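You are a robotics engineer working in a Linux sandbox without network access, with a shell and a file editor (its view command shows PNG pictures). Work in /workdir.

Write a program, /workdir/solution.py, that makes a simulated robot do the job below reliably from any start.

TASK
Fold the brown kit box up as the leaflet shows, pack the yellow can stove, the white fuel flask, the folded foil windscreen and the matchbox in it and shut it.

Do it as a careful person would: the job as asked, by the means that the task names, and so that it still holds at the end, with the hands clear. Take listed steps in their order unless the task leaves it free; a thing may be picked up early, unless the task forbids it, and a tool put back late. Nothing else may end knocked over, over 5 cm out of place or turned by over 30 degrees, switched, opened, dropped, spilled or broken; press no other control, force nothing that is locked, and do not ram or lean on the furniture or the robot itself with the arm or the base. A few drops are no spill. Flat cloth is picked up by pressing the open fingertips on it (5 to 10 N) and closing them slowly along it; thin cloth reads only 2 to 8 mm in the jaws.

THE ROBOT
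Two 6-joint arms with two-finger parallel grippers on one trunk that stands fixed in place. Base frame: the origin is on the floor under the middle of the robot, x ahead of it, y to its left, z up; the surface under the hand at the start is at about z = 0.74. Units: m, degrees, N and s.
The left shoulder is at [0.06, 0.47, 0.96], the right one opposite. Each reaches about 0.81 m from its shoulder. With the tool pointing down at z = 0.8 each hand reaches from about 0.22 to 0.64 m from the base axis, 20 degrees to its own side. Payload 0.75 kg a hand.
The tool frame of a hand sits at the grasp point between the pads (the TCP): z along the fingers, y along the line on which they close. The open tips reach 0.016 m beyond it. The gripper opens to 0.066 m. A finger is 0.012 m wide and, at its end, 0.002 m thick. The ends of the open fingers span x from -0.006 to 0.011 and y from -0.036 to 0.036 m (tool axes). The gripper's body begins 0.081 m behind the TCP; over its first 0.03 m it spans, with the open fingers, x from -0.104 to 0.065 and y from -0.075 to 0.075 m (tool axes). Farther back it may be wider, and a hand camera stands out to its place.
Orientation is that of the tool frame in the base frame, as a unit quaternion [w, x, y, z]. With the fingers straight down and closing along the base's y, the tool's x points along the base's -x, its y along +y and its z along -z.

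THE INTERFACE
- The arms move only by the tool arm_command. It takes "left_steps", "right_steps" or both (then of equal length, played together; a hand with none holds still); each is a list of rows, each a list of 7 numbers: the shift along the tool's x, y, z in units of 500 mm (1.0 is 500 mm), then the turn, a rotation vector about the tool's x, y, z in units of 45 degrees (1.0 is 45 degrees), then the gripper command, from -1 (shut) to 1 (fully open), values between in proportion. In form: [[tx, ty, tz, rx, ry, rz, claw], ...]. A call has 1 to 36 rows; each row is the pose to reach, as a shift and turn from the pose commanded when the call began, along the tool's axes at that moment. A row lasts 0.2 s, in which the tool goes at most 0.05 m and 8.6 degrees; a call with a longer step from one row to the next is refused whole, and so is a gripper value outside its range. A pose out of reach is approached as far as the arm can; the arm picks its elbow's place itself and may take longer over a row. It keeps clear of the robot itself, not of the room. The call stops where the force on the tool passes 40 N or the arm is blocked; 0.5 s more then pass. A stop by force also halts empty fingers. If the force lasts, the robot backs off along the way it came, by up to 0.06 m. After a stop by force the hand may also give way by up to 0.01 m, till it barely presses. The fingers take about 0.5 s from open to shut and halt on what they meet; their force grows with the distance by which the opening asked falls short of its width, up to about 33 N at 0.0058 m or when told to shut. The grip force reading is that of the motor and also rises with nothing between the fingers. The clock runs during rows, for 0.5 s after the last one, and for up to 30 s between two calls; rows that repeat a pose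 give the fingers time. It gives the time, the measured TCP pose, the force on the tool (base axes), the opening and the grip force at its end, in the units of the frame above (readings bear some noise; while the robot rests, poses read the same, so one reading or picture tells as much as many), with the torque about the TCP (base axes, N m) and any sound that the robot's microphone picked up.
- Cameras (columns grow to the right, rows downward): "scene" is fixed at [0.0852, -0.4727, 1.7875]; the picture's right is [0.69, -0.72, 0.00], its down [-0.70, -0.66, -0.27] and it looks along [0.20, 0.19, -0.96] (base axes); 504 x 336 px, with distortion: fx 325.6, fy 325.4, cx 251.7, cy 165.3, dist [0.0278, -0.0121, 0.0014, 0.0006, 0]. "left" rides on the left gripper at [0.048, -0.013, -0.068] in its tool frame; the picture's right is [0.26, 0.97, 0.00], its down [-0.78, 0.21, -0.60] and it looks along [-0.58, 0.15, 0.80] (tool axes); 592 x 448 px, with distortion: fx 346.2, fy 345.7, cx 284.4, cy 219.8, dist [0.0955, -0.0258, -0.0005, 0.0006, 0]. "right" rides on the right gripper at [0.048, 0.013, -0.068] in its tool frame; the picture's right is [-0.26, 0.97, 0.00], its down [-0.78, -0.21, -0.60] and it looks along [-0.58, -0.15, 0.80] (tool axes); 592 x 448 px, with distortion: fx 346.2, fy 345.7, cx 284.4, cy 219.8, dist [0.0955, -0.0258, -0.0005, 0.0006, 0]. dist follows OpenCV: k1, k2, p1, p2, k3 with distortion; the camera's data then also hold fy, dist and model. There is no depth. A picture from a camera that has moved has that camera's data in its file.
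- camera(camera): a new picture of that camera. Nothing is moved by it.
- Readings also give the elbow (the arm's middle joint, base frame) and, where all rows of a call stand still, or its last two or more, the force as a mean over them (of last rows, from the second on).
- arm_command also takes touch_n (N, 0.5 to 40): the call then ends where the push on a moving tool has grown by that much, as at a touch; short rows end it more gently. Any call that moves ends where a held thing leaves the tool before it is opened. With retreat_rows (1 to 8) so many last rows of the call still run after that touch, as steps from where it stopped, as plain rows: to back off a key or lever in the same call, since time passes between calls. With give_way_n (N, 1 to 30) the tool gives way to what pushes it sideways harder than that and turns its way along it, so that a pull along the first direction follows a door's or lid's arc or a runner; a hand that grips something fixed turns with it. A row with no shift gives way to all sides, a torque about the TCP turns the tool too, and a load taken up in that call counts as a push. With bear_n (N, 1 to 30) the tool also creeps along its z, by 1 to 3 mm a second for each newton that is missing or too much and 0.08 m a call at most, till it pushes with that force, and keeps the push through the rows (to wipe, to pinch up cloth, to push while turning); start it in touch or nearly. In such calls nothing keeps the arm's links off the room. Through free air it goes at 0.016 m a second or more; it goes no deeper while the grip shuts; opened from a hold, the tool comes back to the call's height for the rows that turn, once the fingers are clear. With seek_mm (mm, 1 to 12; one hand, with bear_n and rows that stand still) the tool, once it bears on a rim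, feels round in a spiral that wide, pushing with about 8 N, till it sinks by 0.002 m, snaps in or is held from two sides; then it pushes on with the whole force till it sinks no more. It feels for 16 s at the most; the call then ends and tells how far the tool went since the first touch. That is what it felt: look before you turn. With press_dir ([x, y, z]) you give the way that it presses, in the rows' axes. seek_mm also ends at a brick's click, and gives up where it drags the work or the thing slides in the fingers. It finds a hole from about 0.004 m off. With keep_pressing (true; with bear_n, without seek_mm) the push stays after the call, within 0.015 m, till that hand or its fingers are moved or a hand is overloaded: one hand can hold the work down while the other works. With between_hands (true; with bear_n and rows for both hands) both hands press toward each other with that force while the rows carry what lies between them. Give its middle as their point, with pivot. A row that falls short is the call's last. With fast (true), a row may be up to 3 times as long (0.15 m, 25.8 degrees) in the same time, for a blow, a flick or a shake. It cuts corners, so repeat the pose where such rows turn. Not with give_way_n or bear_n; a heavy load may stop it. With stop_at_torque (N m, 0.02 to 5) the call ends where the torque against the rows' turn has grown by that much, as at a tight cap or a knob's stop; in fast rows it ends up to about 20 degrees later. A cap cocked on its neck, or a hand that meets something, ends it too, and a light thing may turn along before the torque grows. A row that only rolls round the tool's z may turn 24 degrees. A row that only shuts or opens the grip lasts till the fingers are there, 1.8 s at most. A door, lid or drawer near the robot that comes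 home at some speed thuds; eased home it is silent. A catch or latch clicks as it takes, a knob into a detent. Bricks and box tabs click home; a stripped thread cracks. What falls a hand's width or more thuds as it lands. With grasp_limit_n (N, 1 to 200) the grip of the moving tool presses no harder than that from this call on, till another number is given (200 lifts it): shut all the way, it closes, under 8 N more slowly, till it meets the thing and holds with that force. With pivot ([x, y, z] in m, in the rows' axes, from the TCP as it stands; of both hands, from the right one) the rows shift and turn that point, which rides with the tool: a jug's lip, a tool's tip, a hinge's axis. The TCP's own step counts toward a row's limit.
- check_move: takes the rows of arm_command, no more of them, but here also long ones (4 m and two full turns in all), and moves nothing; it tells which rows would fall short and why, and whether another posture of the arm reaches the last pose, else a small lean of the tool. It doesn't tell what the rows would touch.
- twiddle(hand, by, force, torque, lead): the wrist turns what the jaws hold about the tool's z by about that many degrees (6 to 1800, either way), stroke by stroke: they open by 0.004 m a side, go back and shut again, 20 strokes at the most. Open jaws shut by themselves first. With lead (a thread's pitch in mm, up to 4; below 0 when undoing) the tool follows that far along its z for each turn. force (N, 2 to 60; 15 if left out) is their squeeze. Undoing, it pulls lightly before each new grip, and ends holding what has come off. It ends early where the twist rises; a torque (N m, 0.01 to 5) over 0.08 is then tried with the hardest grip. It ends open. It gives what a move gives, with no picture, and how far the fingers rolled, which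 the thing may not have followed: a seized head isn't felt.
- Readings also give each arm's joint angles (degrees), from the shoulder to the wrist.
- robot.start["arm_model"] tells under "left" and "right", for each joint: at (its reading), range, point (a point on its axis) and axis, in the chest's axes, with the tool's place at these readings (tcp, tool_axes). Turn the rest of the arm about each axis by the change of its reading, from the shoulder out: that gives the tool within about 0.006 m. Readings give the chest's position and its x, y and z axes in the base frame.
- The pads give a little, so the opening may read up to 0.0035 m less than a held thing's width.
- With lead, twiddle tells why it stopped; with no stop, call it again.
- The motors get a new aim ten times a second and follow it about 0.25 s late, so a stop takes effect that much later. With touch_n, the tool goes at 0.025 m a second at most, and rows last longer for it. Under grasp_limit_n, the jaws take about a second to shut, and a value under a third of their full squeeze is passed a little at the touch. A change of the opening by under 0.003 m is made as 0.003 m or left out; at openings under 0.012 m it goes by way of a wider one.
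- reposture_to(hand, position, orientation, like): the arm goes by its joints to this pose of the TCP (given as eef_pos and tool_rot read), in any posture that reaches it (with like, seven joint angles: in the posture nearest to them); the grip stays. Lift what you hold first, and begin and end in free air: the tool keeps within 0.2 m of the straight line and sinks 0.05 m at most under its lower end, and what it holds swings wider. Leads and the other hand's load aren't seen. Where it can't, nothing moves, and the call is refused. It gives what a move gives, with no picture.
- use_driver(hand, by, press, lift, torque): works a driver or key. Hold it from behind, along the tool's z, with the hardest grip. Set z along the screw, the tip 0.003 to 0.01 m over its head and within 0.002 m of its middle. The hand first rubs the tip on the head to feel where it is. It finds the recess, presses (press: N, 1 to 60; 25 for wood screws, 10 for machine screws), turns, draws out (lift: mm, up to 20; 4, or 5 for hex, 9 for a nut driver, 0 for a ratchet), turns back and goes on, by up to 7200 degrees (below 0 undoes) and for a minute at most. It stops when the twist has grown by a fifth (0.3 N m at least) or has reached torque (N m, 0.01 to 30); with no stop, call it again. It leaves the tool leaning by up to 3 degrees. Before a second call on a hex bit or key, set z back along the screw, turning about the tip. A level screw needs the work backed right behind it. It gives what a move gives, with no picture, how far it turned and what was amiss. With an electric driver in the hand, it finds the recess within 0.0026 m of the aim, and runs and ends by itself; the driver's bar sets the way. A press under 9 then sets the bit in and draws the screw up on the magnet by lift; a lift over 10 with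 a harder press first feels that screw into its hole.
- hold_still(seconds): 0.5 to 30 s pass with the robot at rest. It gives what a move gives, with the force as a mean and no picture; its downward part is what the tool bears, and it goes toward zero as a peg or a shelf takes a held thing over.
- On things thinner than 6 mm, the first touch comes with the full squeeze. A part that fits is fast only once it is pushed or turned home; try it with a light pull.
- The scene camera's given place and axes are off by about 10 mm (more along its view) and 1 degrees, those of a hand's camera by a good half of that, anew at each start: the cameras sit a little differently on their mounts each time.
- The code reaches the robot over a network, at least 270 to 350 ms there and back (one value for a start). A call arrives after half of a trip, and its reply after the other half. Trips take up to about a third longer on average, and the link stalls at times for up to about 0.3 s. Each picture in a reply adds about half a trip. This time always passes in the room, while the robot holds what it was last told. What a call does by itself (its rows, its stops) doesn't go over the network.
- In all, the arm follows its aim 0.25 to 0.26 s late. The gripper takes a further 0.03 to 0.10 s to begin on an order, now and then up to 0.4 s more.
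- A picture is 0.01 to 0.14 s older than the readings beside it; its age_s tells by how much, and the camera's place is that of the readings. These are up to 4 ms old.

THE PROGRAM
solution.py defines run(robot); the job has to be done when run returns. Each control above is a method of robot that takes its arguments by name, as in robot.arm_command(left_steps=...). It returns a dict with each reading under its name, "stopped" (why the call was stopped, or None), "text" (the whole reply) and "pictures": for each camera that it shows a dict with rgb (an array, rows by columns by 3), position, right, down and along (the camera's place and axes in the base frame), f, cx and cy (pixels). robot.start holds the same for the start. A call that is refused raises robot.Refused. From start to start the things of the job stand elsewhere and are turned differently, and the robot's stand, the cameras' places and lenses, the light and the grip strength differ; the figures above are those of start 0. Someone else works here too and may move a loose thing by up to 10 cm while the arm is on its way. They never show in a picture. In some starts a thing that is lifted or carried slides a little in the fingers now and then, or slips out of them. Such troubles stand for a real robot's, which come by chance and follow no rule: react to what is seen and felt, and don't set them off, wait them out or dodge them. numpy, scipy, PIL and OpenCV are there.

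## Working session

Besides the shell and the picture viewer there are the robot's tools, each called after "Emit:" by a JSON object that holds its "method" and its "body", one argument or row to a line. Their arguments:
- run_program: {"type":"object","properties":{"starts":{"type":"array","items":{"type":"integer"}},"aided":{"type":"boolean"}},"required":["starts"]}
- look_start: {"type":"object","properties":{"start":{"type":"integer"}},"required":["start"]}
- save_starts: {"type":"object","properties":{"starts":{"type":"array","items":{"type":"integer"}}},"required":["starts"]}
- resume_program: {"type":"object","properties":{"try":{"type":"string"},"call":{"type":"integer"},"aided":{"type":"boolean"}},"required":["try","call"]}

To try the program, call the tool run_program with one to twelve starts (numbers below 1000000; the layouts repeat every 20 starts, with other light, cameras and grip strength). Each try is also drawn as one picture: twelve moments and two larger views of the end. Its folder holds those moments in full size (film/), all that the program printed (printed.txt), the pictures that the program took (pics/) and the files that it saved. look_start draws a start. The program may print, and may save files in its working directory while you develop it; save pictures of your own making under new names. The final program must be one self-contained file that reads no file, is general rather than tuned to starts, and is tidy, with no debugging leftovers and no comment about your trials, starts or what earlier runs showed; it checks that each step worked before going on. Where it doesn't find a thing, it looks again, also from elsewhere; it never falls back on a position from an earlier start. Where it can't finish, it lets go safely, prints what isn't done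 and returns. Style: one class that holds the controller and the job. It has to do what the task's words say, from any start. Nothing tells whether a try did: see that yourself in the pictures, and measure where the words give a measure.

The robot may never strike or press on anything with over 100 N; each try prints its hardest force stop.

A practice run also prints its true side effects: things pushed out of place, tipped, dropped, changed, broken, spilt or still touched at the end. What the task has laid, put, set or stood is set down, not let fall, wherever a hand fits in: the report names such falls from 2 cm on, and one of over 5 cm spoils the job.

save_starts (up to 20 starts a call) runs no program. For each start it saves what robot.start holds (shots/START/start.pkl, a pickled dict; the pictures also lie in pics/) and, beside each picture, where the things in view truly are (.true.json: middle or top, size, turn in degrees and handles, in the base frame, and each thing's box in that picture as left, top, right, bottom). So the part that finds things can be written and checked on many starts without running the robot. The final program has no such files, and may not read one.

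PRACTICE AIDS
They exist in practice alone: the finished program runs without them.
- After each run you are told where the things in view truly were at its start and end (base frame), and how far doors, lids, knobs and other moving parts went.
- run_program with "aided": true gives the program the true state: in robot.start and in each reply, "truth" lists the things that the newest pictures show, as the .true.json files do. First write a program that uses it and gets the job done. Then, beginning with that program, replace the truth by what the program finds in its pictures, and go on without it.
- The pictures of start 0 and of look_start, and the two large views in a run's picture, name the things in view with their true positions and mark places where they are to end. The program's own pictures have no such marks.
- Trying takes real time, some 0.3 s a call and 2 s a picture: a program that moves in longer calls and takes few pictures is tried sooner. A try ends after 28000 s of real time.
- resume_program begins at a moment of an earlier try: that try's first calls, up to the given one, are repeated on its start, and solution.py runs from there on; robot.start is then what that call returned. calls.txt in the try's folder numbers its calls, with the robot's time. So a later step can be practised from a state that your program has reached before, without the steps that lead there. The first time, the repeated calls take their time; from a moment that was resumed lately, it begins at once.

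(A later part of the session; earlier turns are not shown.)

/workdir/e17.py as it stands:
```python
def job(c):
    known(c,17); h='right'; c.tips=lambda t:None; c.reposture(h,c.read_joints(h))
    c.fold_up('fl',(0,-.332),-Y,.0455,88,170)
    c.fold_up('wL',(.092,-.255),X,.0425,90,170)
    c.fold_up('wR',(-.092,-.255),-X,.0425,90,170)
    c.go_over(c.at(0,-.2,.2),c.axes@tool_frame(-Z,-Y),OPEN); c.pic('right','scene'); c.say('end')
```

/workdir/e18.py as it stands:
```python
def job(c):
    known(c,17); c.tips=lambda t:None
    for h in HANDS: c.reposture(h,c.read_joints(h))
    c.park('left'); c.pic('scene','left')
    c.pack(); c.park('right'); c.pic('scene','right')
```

```bash
cd /workdir && ls && wc -l src/*.py e7.py e12.py e13.py e16.py e17.py e18.py e19.py e20.py x_hg.py
```

```text
dev.py
e1.py
e10.py
e11.py
e12.py
e13.py
e14.py
e15.py
e16.py
e17.py
e18.py
e19.py
e2.py
e20.py
e3.py
e4.py
e5.py
e6.py
e7.py
e8.py
e9.py
last.sh
lay.py
lg.py
mk.sh
old
pics
runs
shots
show.py
sim.py
solution.py
src
start0
t2.py
t3.py
t4.py
t5.py
t6.py
t7.py
t_track.py
v
x_hg.py
x_kin.py
x_lib.py
   62 src/d_log.py
  106 src/p0_head.py
  141 src/p1_motion.py
  198 src/p4_fold.py
  150 src/p6_pack.py
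   11 e7.py
   41 e12.py
   17 e13.py
   14 e16.py
    6 e17.py
    5 e18.py
   29 e19.py
   49 e20.py
   16 x_hg.py
  845 total
```

```bash
cd /workdir && cat src/p0_head.py src/p1_motion.py
```

```text
"""Fold a roll-end mailer box, pack four goods in it and shut it."""
import cv2
import numpy as np
from scipy.ndimage import gaussian_filter1d
from scipy.spatial.transform import Rotation

# ---- arms: waist, shoulder, elbow, forearm roll, wrist pitch, tool roll (degrees)
HANDS = ('left', 'right')
SHOULDER = {'left': np.array([.06, .47, .96]), 'right': np.array([.06, -.47, .96])}
MIRROR = {'left': np.array([-1, 1, 1, -1, 1, -1]), 'right': np.ones(6)}
UPPER, FORE, HAND = np.hypot(.06, .3), .3, .1998
BEND = np.degrees(np.arctan2(.06, .3))
Q_LOW = np.array([-170, -95, 24, -168, -100, -168])
Q_HIGH = np.array([170, 67, 172, 168, 122, 168])
FRICTION = np.array([.2, .52, .5, .14, .15, .3])     # how far each joint trails its command
STIFFNESS = np.array([1.4, 4.5, 4., .4, .8, .3])     # N m per degree
OPEN, TIP = .066, .0165
TABLE, CARD = .74, .003
WORK_PLACE = np.array([.415, -.385, TABLE])
MAX_TILT, PIN, GRIP, DRAG = 42, 23, 10, .00025
CARRY = TABLE + .105
PARK = {'left': np.array([.33, .30, .96]), 'right': np.array([.36, -.47, .96])}
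# length, width and height of each good, and the force to grip it with
GOODS = {'stove': ((.058, .058, .045), 10), 'flask': ((.086, .046, .024), 8),
         'windscreen': ((.095, .04, .018), 4), 'matchbox': ((.053, .036, .017), 4)}
BERTHS = {'stove': (-.05, -.038), 'flask': (.036, -.04), 'windscreen': (.032, .04), 'matchbox': (-.054, .04)}
DOWN = np.diag([-1., 1., -1.])
X, Y, Z = np.eye(3)


def rot(axis, degrees):
    c, s = np.cos(np.radians(degrees)), np.sin(np.radians(degrees))
    x, y, z = axis
    k = np.array([[0, -z, y], [z, 0, -x], [-y, x, 0]])
    return np.eye(3) + s * k + (1 - c) * k @ k


def from_rotvec(v):
    return Rotation.from_rotvec(v).as_matrix()


def to_rotvec(m):
    return Rotation.from_matrix(m).as_rotvec()


def unit(v):
    return np.asarray(v, float) / np.linalg.norm(v)


def tool_frame(along, closing):
    """Tool axes from the direction of the fingers and the line on which they close."""
    z = unit(along)
    y = unit(closing - z * np.dot(closing, z))
    return np.array([np.cross(y, z), y, z]).T


def links(hand, q):
    """Tool pose, and a point and the axis of each joint."""
    a = rot(Z, q[0])
    elbow = SHOULDER[hand] + a @ rot(Y, q[1]) @ [.06, 0, .3]
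    b = a @ rot(Y, q[1] + q[2] - 90)
    wrist = elbow + b[:, 0] * FORE
    c = b @ rot(X, q[3]) @ rot(Y, q[4])
    axes = c @ rot(X, q[5]) @ rot(Y, 90)
    return (wrist + axes[:, 2] * HAND, axes,
            np.array([SHOULDER[hand], SHOULDER[hand], elbow, wrist, wrist, wrist]),
            np.array([a[:, 2], a[:, 1], a[:, 1], b[:, 0], c[:, 1], c[:, 0]]))


def forward(hand, q):
    return links(hand, q)[:2]


def inverse(hand, p, axes, near=None):
    """Joint angles for a tool pose; a pose beyond reach shows as a straight elbow."""
    w = p - axes[:, 2] * HAND - SHOULDER[hand]
    d = np.clip(np.linalg.norm(w), .02, UPPER + FORE - 1e-5)
    waist = np.degrees(np.arctan2(w[1], w[0]))
    inner = np.degrees(np.arccos((UPPER ** 2 + FORE ** 2 - d * d) / (2 * UPPER * FORE)))
    lift = np.degrees(np.arccos((UPPER ** 2 + d * d - FORE ** 2) / (2 * UPPER * d)))
    shoulder = 90 - np.degrees(np.arctan2(w[2], np.hypot(w[0], w[1]))) - lift - BEND
    elbow = 180 - inner + BEND
    m = (rot(Z, waist) @ rot(Y, shoulder + elbow - 90)).T @ axes @ rot(Y, -90)
    wrist = np.degrees([np.arctan2(m[1, 0], -m[2, 0]), np.arccos(np.clip(m[0, 0], -1, 1)),
                        np.arctan2(m[0, 1], m[0, 2])])
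    if near is not None:
        both = np.array([wrist, wrist * [1, -1, 1] + [180, 0, 180]])
        both = (both - near[3:] + 180) % 360 - 180 + near[3:]
        wrist = both[np.abs(both - near[3:]).sum(1).argmin()]
    return np.array([waist, shoulder, elbow, *wrist])


def joint_margin(q):
    return np.minimum(q - Q_LOW, Q_HIGH - q).min(-1)


def gravity_sag(hand, q):
    """How far the joints hang below their command."""
    _, axes, points, joint_axes = links(hand, q)
    masses = [((points[1] + points[2]) / 2, .8, 1), ((points[2] + points[3]) / 2, .9, 2),
              (points[3] + axes[:, 2] * .09, .9, 5)]
    torque = np.array([sum(joint_axes[j] @ np.cross(c - points[j], -9.8 * m * Z)
                           for c, m, last in masses if j <= last) for j in range(6)])
    return torque * [0, .08, .15, .7, .25, 0]


class Trouble(Exception):
    """A step did not work."""


class KitBoxPacker:
    def __init__(self, robot):
        self.robot = robot
        self.reply = robot.start
        self.offset = {h: np.zeros(6) for h in HANDS}    # true joint angles less their readings
        self.command, self.target, self.lag, self.trim, self.push, self.opening = {}, {}, {}, {}, {}, {}
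        self.adrift = set(HANDS)                         # hands whose commanded pose is known only roughly
        for hand in HANDS:
            self.resync(hand)
            self.opening[hand] = OPEN

    # ------------------------------------------------------------------ motion
    def read_pose(self, hand):
        w, x, y, z = self.reply[hand + '_tool_rot']
        return np.array(self.reply[hand + '_eef_pos']), Rotation.from_quat([x, y, z, w]).as_matrix()

    def read_joints(self, hand):
        coarse = np.delete(self.reply[hand + '_joint angles'], 2) * MIRROR[hand]
        return inverse(hand, self.read_pose(hand)[0], forward(hand, coarse)[1], coarse)

    def pose(self, hand):
        """Where the tool truly is."""
        return forward(hand, self.read_joints(hand) + self.offset[hand])

    def aim(self, hand):
        """Where the tool was last sent."""
        return forward(hand, self.target[hand] + self.offset[hand])

    def resync(self, hand):
        self.command[hand] = self.read_pose(hand)
        self.target[hand] = self.read_joints(hand)
        self.lag[hand], self.trim[hand], self.push[hand] = np.zeros(6), np.zeros(6), np.zeros(3)

    def reposture(self, hand, q):
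        """Go to a posture by the robot's own joint move, which also fixes the commanded pose."""
        p, axes = forward(hand, q)
        x, y, z, w = Rotation.from_matrix(axes).as_quat()
        self.reply = self.robot.reposture_to(hand=hand, position=list(p), orientation=[w, x, y, z],
                                             like=list(np.insert(q * MIRROR[hand], 2, 0)))
        self.resync(hand)
        self.command[hand] = p, axes
        self.adrift.discard(hand)

    def line(self, hand, way, step, turn):
        """Rows (joints, opening, push) through the poses of way; None keeps a value."""
        (p0, r0), q = self.aim(hand), self.target[hand] + self.offset[hand]
        opening, push0, rows = self.opening[hand], self.push[hand], []
        for point in way:
            p, r, wide, push = (*point, None, None, None)[:4]
            p, r = p0 if p is None else np.asarray(p, float), r0 if r is None else r
            opening = opening if wide is None else wide
            push = push0 if push is None else np.asarray(push, float)
            v = to_rotvec(r0.T @ r)
            n = int(max(np.linalg.norm(p - p0) / step, np.degrees(np.linalg.norm(v)) / turn,
                        np.linalg.norm(push - push0) / 4)) + 1
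            for s in np.arange(1, n + 1) / n:
                q = inverse(hand, p0 + s * (p - p0), r0 @ from_rotvec(s * v), q)
                rows.append((q - self.offset[hand], opening, push0 + s * (push - push0)))
            p0, r0, push0 = p, r, push
        return rows

    def commanded(self, hand, q, push):
        """The pose to command so that the joints come to rest at q and the tips push as asked."""
        self.lag[hand] = np.clip(self.lag[hand] + 4 * (q - self.target[hand]), -FRICTION, FRICTION)
        self.target[hand], self.push[hand] = q, push
        p, axes, points, joint_axes = links(hand, q)
        torque = (joint_axes * np.cross(p + axes[:, 2] * TIP - points, push)).sum(1)
        return forward(hand, q + self.lag[hand] + self.trim[hand] - gravity_sag(hand, q) + torque / STIFFNESS)

    def play(self, rows, **options):
        """Send rows (a list for each hand); returns why the robot stopped early, or None."""
        count = max(map(len, rows.values()))
        queue = {}
        for hand, own in rows.items():
            if min(joint_margin(q) for q, _, _ in own) < -4:
                raise Trouble(f'a move is beyond the reach of the {hand} arm')
            own = own + own[-1:] * (count - len(own))
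            queue[hand] = [(*self.commanded(hand, q, push), wide) for q, wide, push in own]
        queue = self.subdivide(queue)
        while next(iter(queue.values())):
            steps, last = {}, {}
            for hand, poses in queue.items():
                p0, r0 = self.command[hand]
                steps[hand] = [[*(r0.T @ (p - p0) / .5), *np.degrees(to_rotvec(r0.T @ r)) / 45,
                                float(np.clip(2 * wide / OPEN - 1, -1, 1))] for p, r, wide in poses[:36]]
            n = min(next((i for i, row in enumerate(own) if np.linalg.norm(row[3:6]) > 3.6), 36)
                    for own in steps.values())
            self.reply = self.robot.arm_command(**{h + '_steps': own[:n] for h, own in steps.items()}, **options)
            for hand, poses in queue.items():
                *self.command[hand], self.opening[hand] = poses[:n][-1]
                del poses[:n]
            short = next((f'{key}: {self.reply[key]}' for key in self.reply if 'out of reach' in key), None)
            if self.reply['stopped'] or short:
                for hand in queue:
                    self.resync(hand)
                    self.adrift.add(hand)
                return self.reply['stopped'] or short
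        return None

    def subdivide(self, queue):
        """Split the rows that are longer than the robot takes."""
        out = {hand: [] for hand in queue}
        before = {hand: self.command[hand] for hand in queue}
        for row in zip(*queue.values()):
            steps = {hand: (p - before[hand][0], to_rotvec(before[hand][1].T @ r), wide)
                     for hand, (p, r, wide) in zip(queue, row)}
            n = 1 + int(max(max(np.linalg.norm(d) / .048, np.linalg.norm(v) / .146) for d, v, _ in steps.values()))
            for hand, (d, v, wide) in steps.items():
                p0, r0 = before[hand]
                out[hand] += [(p0 + d * s, r0 @ from_rotvec(v * s), wide) for s in np.arange(1, n + 1) / n]
                before[hand] = out[hand][-1][:2]
        return out

    def move(self, hand, *way, step=.02, turn=6, rest=0, **options):
        rows = self.line(hand, way, step, turn)
        return self.play({hand: rows + rows[-1:] * rest}, **options)

    def swing(self, hand, p, axes, opening=None):
        """Go to a pose along a straight line in joint space."""
        q0, q1 = self.target[hand], inverse(hand, np.asarray(p, float), axes) - self.offset[hand]
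        p0, r0 = forward(hand, q0)
        n = 1 + int(max(np.abs(q1 - q0).max() / 7, np.linalg.norm(p - p0) / .04))
        wide = self.opening[hand] if opening is None else opening
        return self.play({hand: [(q0 + (q1 - q0) * s, wide, np.zeros(3)) for s in np.arange(1, n + 1) / n]})

    def settle(self, hand, tolerance=.001, tries=3):
        """In free air, work off what the tool is left off its aim by the joints' friction."""
        for _ in range(tries):
            miss = self.target[hand] - self.read_joints(hand)
            if np.linalg.norm(self.aim(hand)[0] - self.pose(hand)[0]) < tolerance:
                break
            off = np.abs(miss) > .04
            turned = off & (miss * self.lag[hand] < 0)
            self.trim[hand] += np.where(off & ~turned, miss, 0)
            self.lag[hand] = np.where(off, np.sign(miss) * FRICTION, self.lag[hand])
            self.move(hand, (None,), rest=1)
```

```bash
cd /workdir && cat src/p4_fold.py src/d_log.py x_hg.py mk.sh
```

```text
    # ------------------------------------------------------------------ folding
    def at(self, x, y, z):
        """A point of the box, z above the table."""
        return self.origin + self.axes @ [x, y, z]

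    def best_turn(self, poses):
        """Of the two ways to turn the hand about its fingers, the one that suits the joints through poses."""
        options = []
        for flip in (np.eye(3), rot(Z, 180)):
            q, margin = None, np.inf
            for p, r in poses:
                q = inverse('right', p, r @ flip, q)
                margin = min(margin, joint_margin(q))
            roll = inverse('right', poses[0][0], poses[0][1] @ flip)[5] - self.target['right'][5]
            options.append((min(margin, 25) - abs(roll) / 50, flip))
        return max(options, key=lambda option: option[0])[1]

    def go_over(self, p, axes, opening, height=.12):
        """Bring the right hand over a place, clear of the box on its way."""
        now, r = self.aim('right')
        if now[2] < TABLE + height - .005:
            self.move('right', ([*now[:2], TABLE + height], r), step=.03)
        self.swing('right', [*p[:2], max(p[2], TABLE + height)], axes, opening)
        if 'right' in self.adrift:
            self.reposture('right', self.target['right'])

    def bear(self, force):
        """With the tips down, push till about that force is felt."""
        for _ in range(3):
            miss = force - self.reply['right_contact_force'][2]
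            if abs(miss) < 3:
                break
            push = np.clip(.7 * miss - self.push['right'][2], 6, force + 8)
            self.move('right', (None, None, None, -Z * push), rest=1)

    def press(self, p, axes, force):
        """Set the tips down and bear on them; returns how much higher than aimed they came to rest."""
        self.move('right', (p + Z * .004, axes))
        self.move('right', (p, axes, None, -Z * 4), step=.003, rest=1)
        rise = self.pose('right')[0][2] - p[2]
        self.move('right', (p + Z * rise, axes, None, -Z * force * .6), rest=1)
        self.bear(force)
        return self.pose('right')[0][2] - p[2]

    def slide_blank(self, tolerance=.018):
        """Drag the box to the work place, by its floor and its lid in turn."""
        spots = np.array([[0, .0, CARD + TIP], [0, -.25, CARD + TIP]])
        for _ in range(6):
            self.locate()
            shifts = [WORK_PLACE + spot - self.at(*spot) for spot in spots]
            if max(map(np.linalg.norm, shifts)) < tolerance:
                return
            i = int(np.argmax(np.linalg.norm(shifts, axis=1)))
            p, shift = self.at(*spots[i]), shifts[i]
            turn = np.degrees(np.arcsin(np.clip(-shift @ self.axes[:, 0] / (spots[i] - spots[1 - i])[1], -.6, .6)))
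            axes = DOWN @ self.best_turn([(p, DOWN)])
            self.go_over(p, axes, 0)
            goal = p + shift + unit(shift) * .006 + Z * self.press(p, axes, 12)
            self.move('right', (goal, rot(Z, turn) @ axes), step=.012, turn=3, rest=1)
            self.say('slid')
            self.move('right', (self.pose('right')[0], None, None, np.zeros(3)), (goal + Z * .1,))

    def tip_pose(self, point, tilt, off):
        """The tool across the crease in work, leaning inward by tilt, with the spot that lies
        so far outward of the middle between its tips at the point."""
        lean = rot(np.cross(self.outward, Z), tilt)
        return point + lean @ (Z * TIP - self.outward * off), lean @ tool_frame(-Z, self.outward) @ self.turn

    def tip_now(self, off):
        p, axes = self.pose('right')
        return p + axes[:, 2] * TIP + axes[:, 1] * np.sign(axes[:, 1] @ self.outward) * off

    def catch_flat(self, edge, wide):
        """Bring the outer tip against the edge of a flat panel and the inner one down on the card;
        returns the tilt at which both bear."""
        about, tilt = np.cross(self.outward, Z), -6
        spot = edge + self.outward * .006
        self.move('right', (*self.tip_pose(spot + Z * .01, tilt, wide / 2), wide))
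        self.move('right', (*self.tip_pose(spot, tilt, wide / 2), None, -Z * 3), step=.003, rest=1)
        spot = edge - self.outward * .005 + Z * (self.tip_now(wide / 2) - edge)[2]
        for lift in (.0005, .0015, .0025):
            self.move('right', (*self.tip_pose(spot + Z * lift, tilt, wide / 2), None, np.zeros(3)), step=.004, rest=1)
            if (self.tip_now(wide / 2) - spot) @ self.outward < .003:
                break
        self.tips('pushed')
        spot[:2] = self.tip_now(wide / 2)[:2]
        self.move('right', (*self.tip_pose(spot, tilt, wide / 2), None, -Z * 14), rest=1)
        self.tips('pressed')
        first = self.reply['right_wrist_torque'] @ about
        while tilt < 1 and first - self.reply['right_wrist_torque'] @ about < .45:
            tilt += .5
            self.move('right', self.tip_pose(spot, tilt, wide / 2), rest=1)
        self.bear(PIN)
        self.tips(f'level {tilt}')
        self.pin = spot - rot(about, tilt) @ self.outward * wide
        return tilt

    def catch_raised(self, edge, wide):
        """Bring the outer finger against the edge of a raised panel and the inner tip down on the card."""
        spot = edge + Z * (CARD + .003)
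        self.move('right', (*self.tip_pose(spot + self.outward * .007, 0, wide / 2), wide))
        self.move('right', self.tip_pose(spot - self.outward * .002, 0, wide / 2), step=.004)
        self.pin = edge + Z * CARD - self.outward * (wide + .002)
        self.pin[2] += self.press(*self.tip_pose(self.pin, 0, -wide / 2), PIN)
        self.tips('pressed')
        return 0

    def stroke(self, hinge, length, angle, goal, flat):
        """Pin the card inside the crease, catch the panel's edge and swing it up toward the goal angle."""
        def span(degrees, tilt):
            """The opening at which the outer finger meets the panel."""
            a, t = np.radians([degrees, tilt])
            if degrees - tilt < 90:
                return inside * np.cos(t) + length * np.cos(a - t) + CARD / 2 * np.sin(a - t)
            return (inside * np.sin(a) + CARD * (.5 - .5 * np.cos(a))) / np.sin(a - t)

        inside = 0
        reach = max(span(min(angle, 90), 0), .004)
        inside = .006 if flat else min(OPEN - .002 - reach, .82 * length)
        wide, edge = reach + inside, hinge + self.outward * reach
        self.turn = np.eye(3)
        self.turn = self.best_turn([self.tip_pose(edge, t, 0) for t in range(0, MAX_TILT + 1, 6)])
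        self.go_over(*self.tip_pose(edge + self.outward * .007, 0, wide / 2), wide)
        tilt = self.catch_flat(edge, wide) if flat else self.catch_raised(edge, wide)
        for _ in range(3):
            self.move('right', (*self.tip_pose(self.pin, tilt, .0005 - wide / 2), wide - .006), grasp_limit_n=GRIP, rest=3)
            if self.reply['right_finger_force'] > 3 or inside < .007 or angle > 40:
                break
            inside, wide = inside - .005, wide - .005
        if angle < 40:
            inside += np.clip(self.reply['right_width'] + .001 - wide, -.005, 0)
        wide = reach + inside
        self.tips('closed')
        way = [(0, t, wide) for t in np.arange(tilt + .5, .5, .5)] if flat else []
        steepest = min(MAX_TILT, np.degrees(np.arcsin(min(.55 * length / inside, 1))))
        goal = min(goal, 90 + steepest + np.degrees(np.arcsin(min((inside * np.cos(np.radians(steepest)) - CARD) / length, 1))))
        up_the_finger = length * np.sin(np.radians(angle))
        for degrees in np.linspace(angle, goal, int((goal - angle) / 5) + 2)[1:]:
            x, z = inside + length * np.cos(np.radians(degrees)), length * np.sin(np.radians(degrees))
            rolling = np.degrees(np.arctan2(z, x) - np.arcsin(min(up_the_finger / np.hypot(x, z), 1)))
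            if rolling > steepest and degrees - steepest < 45:
                break
            tilt = min(max(tilt, rolling if degrees - tilt < 52 else 0, degrees - 65), steepest)
            way.append((degrees, tilt, span(degrees, tilt)))
        push = -self.push['right'][2]
        for part in np.array_split(way, (len(way) + 3) // 4):
            rows = []
            for angle, tilt, wide in part:
                firm = np.interp(angle - tilt, [40, 60], [1, 0])
                pin = self.pin + self.outward * DRAG * tilt * firm + Z * .0025 * np.sin(np.radians(max(tilt, 0)))
                rows.append((*self.tip_pose(pin, tilt, .0005 - wide / 2), wide - .004 - .004 * firm, -Z * push * (.7 + .3 * firm)))
            self.move('right', *rows, turn=2 if flat else 4, rest=1, grasp_limit_n=GRIP if angle < 110 else 20)
            self.say(f' to {angle:.0f} tilt {tilt:.0f} w {wide*1e3:.0f}')
            if flat and self.reply['right_finger_force'] < 1.5:
                return self.move('right', (self.pose('right')[0] + Z * .06, None, None, np.zeros(3)))
            push = np.clip(push + .6 * (PIN * (.7 + .3 * firm) - self.reply['right_contact_force'][2]), 8, 36)
        self.reply = self.robot.hold_still(seconds=8)
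        wide = self.reply['right_width']
        self.move('right', *[(*self.tip_pose(self.pin, tilt * (1 - s), -w / 2), w, -Z * 6)
                             for s, w in zip(np.linspace(0, 1, 12), np.linspace(wide, OPEN, 12))][1:], turn=4)
        self.move('right', (*self.tip_pose(self.pin + Z * .005, 0, -OPEN / 2), None, np.zeros(3)),
                  self.tip_pose(self.pin + Z * .01 + self.outward * .004, 0, -OPEN / 2),
                  self.tip_pose(self.pin + Z * .1 + self.outward * .004, 0, -OPEN / 2))
        self.say(' released')

    def fold_up(self, name, crease, outward, length, rest, goal, lead=0):
        """Fold the panel of that length up from the crease, stroke by stroke, till it rests at that angle."""
        for _ in range(10):
            self.slide_blank(.03)
            angle = self.angle(name)
            if angle > rest:
                return
            self.outward = self.axes @ outward
            self.stroke(self.at(*crease, 0), length, max(angle, 0) + lead, goal, angle < 7 and not lead)
        raise Trouble(f'the {name} does not stay up')

    def fold_ear(self, side, end):
        self.locate()
        lean = rot(Y, side * (90 - self.angle('SL' if side > 0 else 'SR')))
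        hinge = self.at(side * .0965, end * .0935, CARD / 2)

        def pose(degrees, height=.027):
            r = self.axes @ lean @ rot(Z, side * end * degrees)
            return hinge + r @ [0, end * .035, height + TIP], r @ tool_frame(-Z, X) @ turn

        turn = np.eye(3)
        turn = self.best_turn([pose(a) for a in range(0, 145, 16)])
        self.go_over(*pose(0, .08), .04)
        self.move('right', pose(0, .08), pose(0))
        self.move('right', (None, None, 0), grasp_limit_n=20, rest=2)
        self.move('right', *[pose(a) for a in np.linspace(0, 143, 19)], turn=8, rest=1)
        self.say(' ear folded')
        self.reply = self.robot.hold_still(seconds=8)
        self.move('right', *[pose(a) for a in np.linspace(143, 88, 8)], turn=8)
        self.move('right', (None, None, .03), rest=1)
        self.move('right', pose(88, .08))
        self.say(' ear released')
import pickle
SHORT={'front wall':'F','wall top':'T','inner wall':'I','right side':'SR','left side':'SL','right front ear':'eRF','left front ear':'eLF','right back ear':'eRB','left back ear':'eLB','back wall':'B','lid':'L','left lid wing':'wL','right lid wing':'wR','lid flap':'fl'}
class Spy:
    def __init__(s,robot):
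        s.r=robot; s.start=robot.start; s.Refused=robot.Refused; s.log=[dict(robot.start,call='start',n=0)]; s.th={}; s.shown={}; s.out=open('out.txt','w'); s.note(robot.start); s.owner=None
    def note(s,o):
        s.last=o
        for t in o.get('truth') or []: s.th[t['name']]=t
    def __getattr__(s,name):
        f=getattr(s.r,name)
        def g(**k):
            o=f(**k); s.note(o); s.log.append(dict(o,call=name,n=len(s.log),args={a:b for a,b in k.items() if not a.endswith('steps')},snap=s.owner.snap() if s.owner else None)); return o
        return g
    def angles(s):
        return ' '.join(f"{SHORT[t['name'][14:]]}={t['now']:.0f}" for t in sorted(s.last.get('truth') or [],key=lambda t:list(SHORT).index(t['name'][14:]) if t['name'][14:] in SHORT else 0) if 'now' in t and t['name'][14:] in SHORT and abs(t['now'])>1.4 and (abs(t['now']-s.shown.get(t['name'],0))>1.2 and not s.shown.update({t['name']:t['now']})))
    def wall(s):
        T={t['name'][14:]:t for t in s.last.get('truth') or [] if t['name'].startswith('brown')}
        if 'front wall' in T or 'wall top' not in T or '' not in T: return ''
        b=T['']; t=T['wall top']; d=rot(Z,180-b['yaw'])@(np.array(t['centre'])-b['centre'])
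        return 'F~%.0f z%.0f'%(np.degrees(np.arctan2(d[2]-(b['centre'][2]-.7415),d[1]-.0965)),(b['centre'][2]-.7415)*2e3)
class Dev(KitBoxPacker):
    def snap(s): return dict(target=dict(s.target),command=dict(s.command),offset=dict(s.offset))
    def tbox(s):
        t=s.robot.th['brown kit box']; return np.array([*t['centre'][:2],.74]),rot(Z,t['yaw']-180)
    def say(s,tag='',h='right'):
        o=s.reply; t=s.robot.th.get('brown kit box',dict(centre=[0]*3,yaw=0,tilt=0)); e=(s.pose(h)[0]-s.aim(h)[0])*1e3
        ex=[f'{k}:{v}' for k,v in o.items() if k not in s.robot.start and 'allow a turn' not in k and 'mean' not in k and 'so far' not in k]
        f=lambda v,n=0:'['+' '.join(f'{a:.{n}f}' for a in v)+']'
        print(f"#{len(s.robot.log)-1} {tag} e{f(e)} F{f(o[h+'_contact_force'])} w{o[h+'_width']*1e3:.1f}/{o[h+'_finger_force']:.0f} b{f(np.array(t['centre'][:2])*1e3)}{(t['yaw'])%360-180:.0f}",s.robot.angles(),s.robot.wall(),s.depth(),(o['stopped'] or '')[:12],*ex,file=s.robot.out,flush=True)
    def depth(s):
        T={t['name'][14:]:t for t in s.robot.last.get('truth') or [] if t['name'].startswith('brown')}
        if not getattr(s,'rolling',0) or 'inner wall' not in T: return ''
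        t=T['inner wall']; a=np.array(t['pivot']); e=a+.05*unit(np.array(t['centre'])-a); p,r=s.pose('right'); n=np.sign(r[:,1]@s.outward)
        f=lambda x:'%.0f,%.0f'%((x-p)@r[:,1]*n*1e3,(TIP-(x-p)@r[:,2])*1e3)
        return f'E{f(e)} A{f(a)} t{np.degrees(np.arcsin(r[:,2]@s.outward)):.0f}'
    def tips(s,tag):
        p,r=s.pose('right'); w=s.reply['right_width']; n=s.outward; o,B=s.tbox(); i,u=s.tip_now(-w/2)-o,s.tip_now(w/2)-o
        print(f"  {tag} t{np.degrees(np.arcsin(r[:,2]@n)):.1f} q{s.reply['right_wrist_torque']@np.cross(n,Z):.1f} F{s.reply['right_contact_force'][2]:.0f} i{i@n*1e3:.1f},{i[2]*1e3:.1f} o{u@n*1e3:.1f},{u[2]*1e3:.1f} g{s.reply['right_finger_force']:.0f}",'STOP' if s.reply['stopped'] else '',end=';',file=s.robot.out)
    def locate(s):
        s.pic('scene','right'); s.origin,s.axes=s.tbox()
    def angle(s,name):
        return sum(s.robot.th.get('brown kit box '+k,{'now':0})['now'] for k,v in SHORT.items() if v in name.split('+'))
    NAMES={'stove':'yellow can stove','flask':'white fuel flask','windscreen':'folded foil windscreen','matchbox':'matchbox'}
    def survey(s):
        s.locate(); s.goods={k:(np.array(s.robot.th[v]['centre']),s.robot.th[v]['yaw']) for k,v in s.NAMES.items()}
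    def spot(s,hand,name):
        s.pic(hand); t=s.robot.th[s.NAMES[name]]; old=s.goods[name][1]; s.goods[name]=np.array(t['centre']),old+(t['yaw']-old+90)%180-90; return True
    def free_spots(s,name):
        b=s.robot.th['kit goods board']; r=np.hypot(*GOODS[name][0][:2])/2+.008; out=[]
        for x in np.arange(.30,.44,.02):
            for y in np.arange(-.18,.1,.02):
                p=np.array([x,y,TABLE]); d=np.abs((p-b['centre'])@rot(Z,b['yaw']))[:2]-[.085,.135]
                if min(s.gap(o,p) for o in GOODS if o!=name)<r: continue
                if d.max()<-r: out.append(p+Z*.009)
                elif np.linalg.norm(np.maximum(d,0))>r+.005: out.append(p)
        return sorted(out,key=lambda p:max(np.linalg.norm(p-SHOULDER[h]) for h in HANDS))[:6]
    def pic(s,*cams):
        for c in cams: s.robot.camera(camera=c)
def run(robot):
    spy=Spy(robot); c=Dev(spy); spy.owner=c
    try: job(c)
    finally: pickle.dump(spy.log,open('log.pkl','wb'))
class Hg:
    """hinge helper: H point, n outward, a axis"""
    def __init__(s,c,H,n,flip=1):
        o,B=c.tbox(); s.H=o+B@np.array(H); s.n=B@np.array(n,float); s.a=np.cross(s.n,Z); s.R0=tool_frame(-Z,flip*s.n)
    def tip(s,d,z,phi,off):   # the point 'off' outward of the tool axis at the tips goes to (d,z) from the hinge
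        Q=rot(s.a,phi); R=Q@s.R0
        return s.H+s.n*d+Z*z-Q@(s.n*off-Z*TIP),R
    def pol(s,th,r,phi,off): return s.tip(r*np.cos(np.radians(th)),r*np.sin(np.radians(th)),phi,off)
    def face(s,th,r): return s.pol(th,r,th-90,0)
def arc(f,a,b): return [f(t) for t in np.linspace(a,b,int(abs(b-a)/5)+2)]
OFF={17:([1.66,.04,-.31,-3.89,.5,1.74],[-.28,1.23,-1.24,1.26,1.06,.57]),6:([-.93,-.26,-.09,1.64,1.38,-1.55],[.07,.25,.12,-.29,-1.56,.28]),12:([-.63,-.25,-.04,1.13,.16,-1.5],[-.73,.72,-.21,1.32,-1.22,-1.5])}
def known(c,n): c.offset['right'],c.offset['left']=map(np.array,OFF[n])
def auto(c):
    import itertools
    p=np.array(c.robot.start['right_eef_pos']); n=min(POS,key=lambda k:np.linalg.norm(p-POS[k])); known(c,n)
POS={6: [0.3341, -0.1132, 1.0238], 12: [0.4149, -0.2472, 1.0274], 17: [0.3967, -0.2802, 1.0192]}
#!/bin/bash
cd /workdir; cat src/p[0-8]*.py src/d_log.py x_hg.py $1 > solution.py; python3 -c "import ast;ast.parse(open('solution.py').read())"
```

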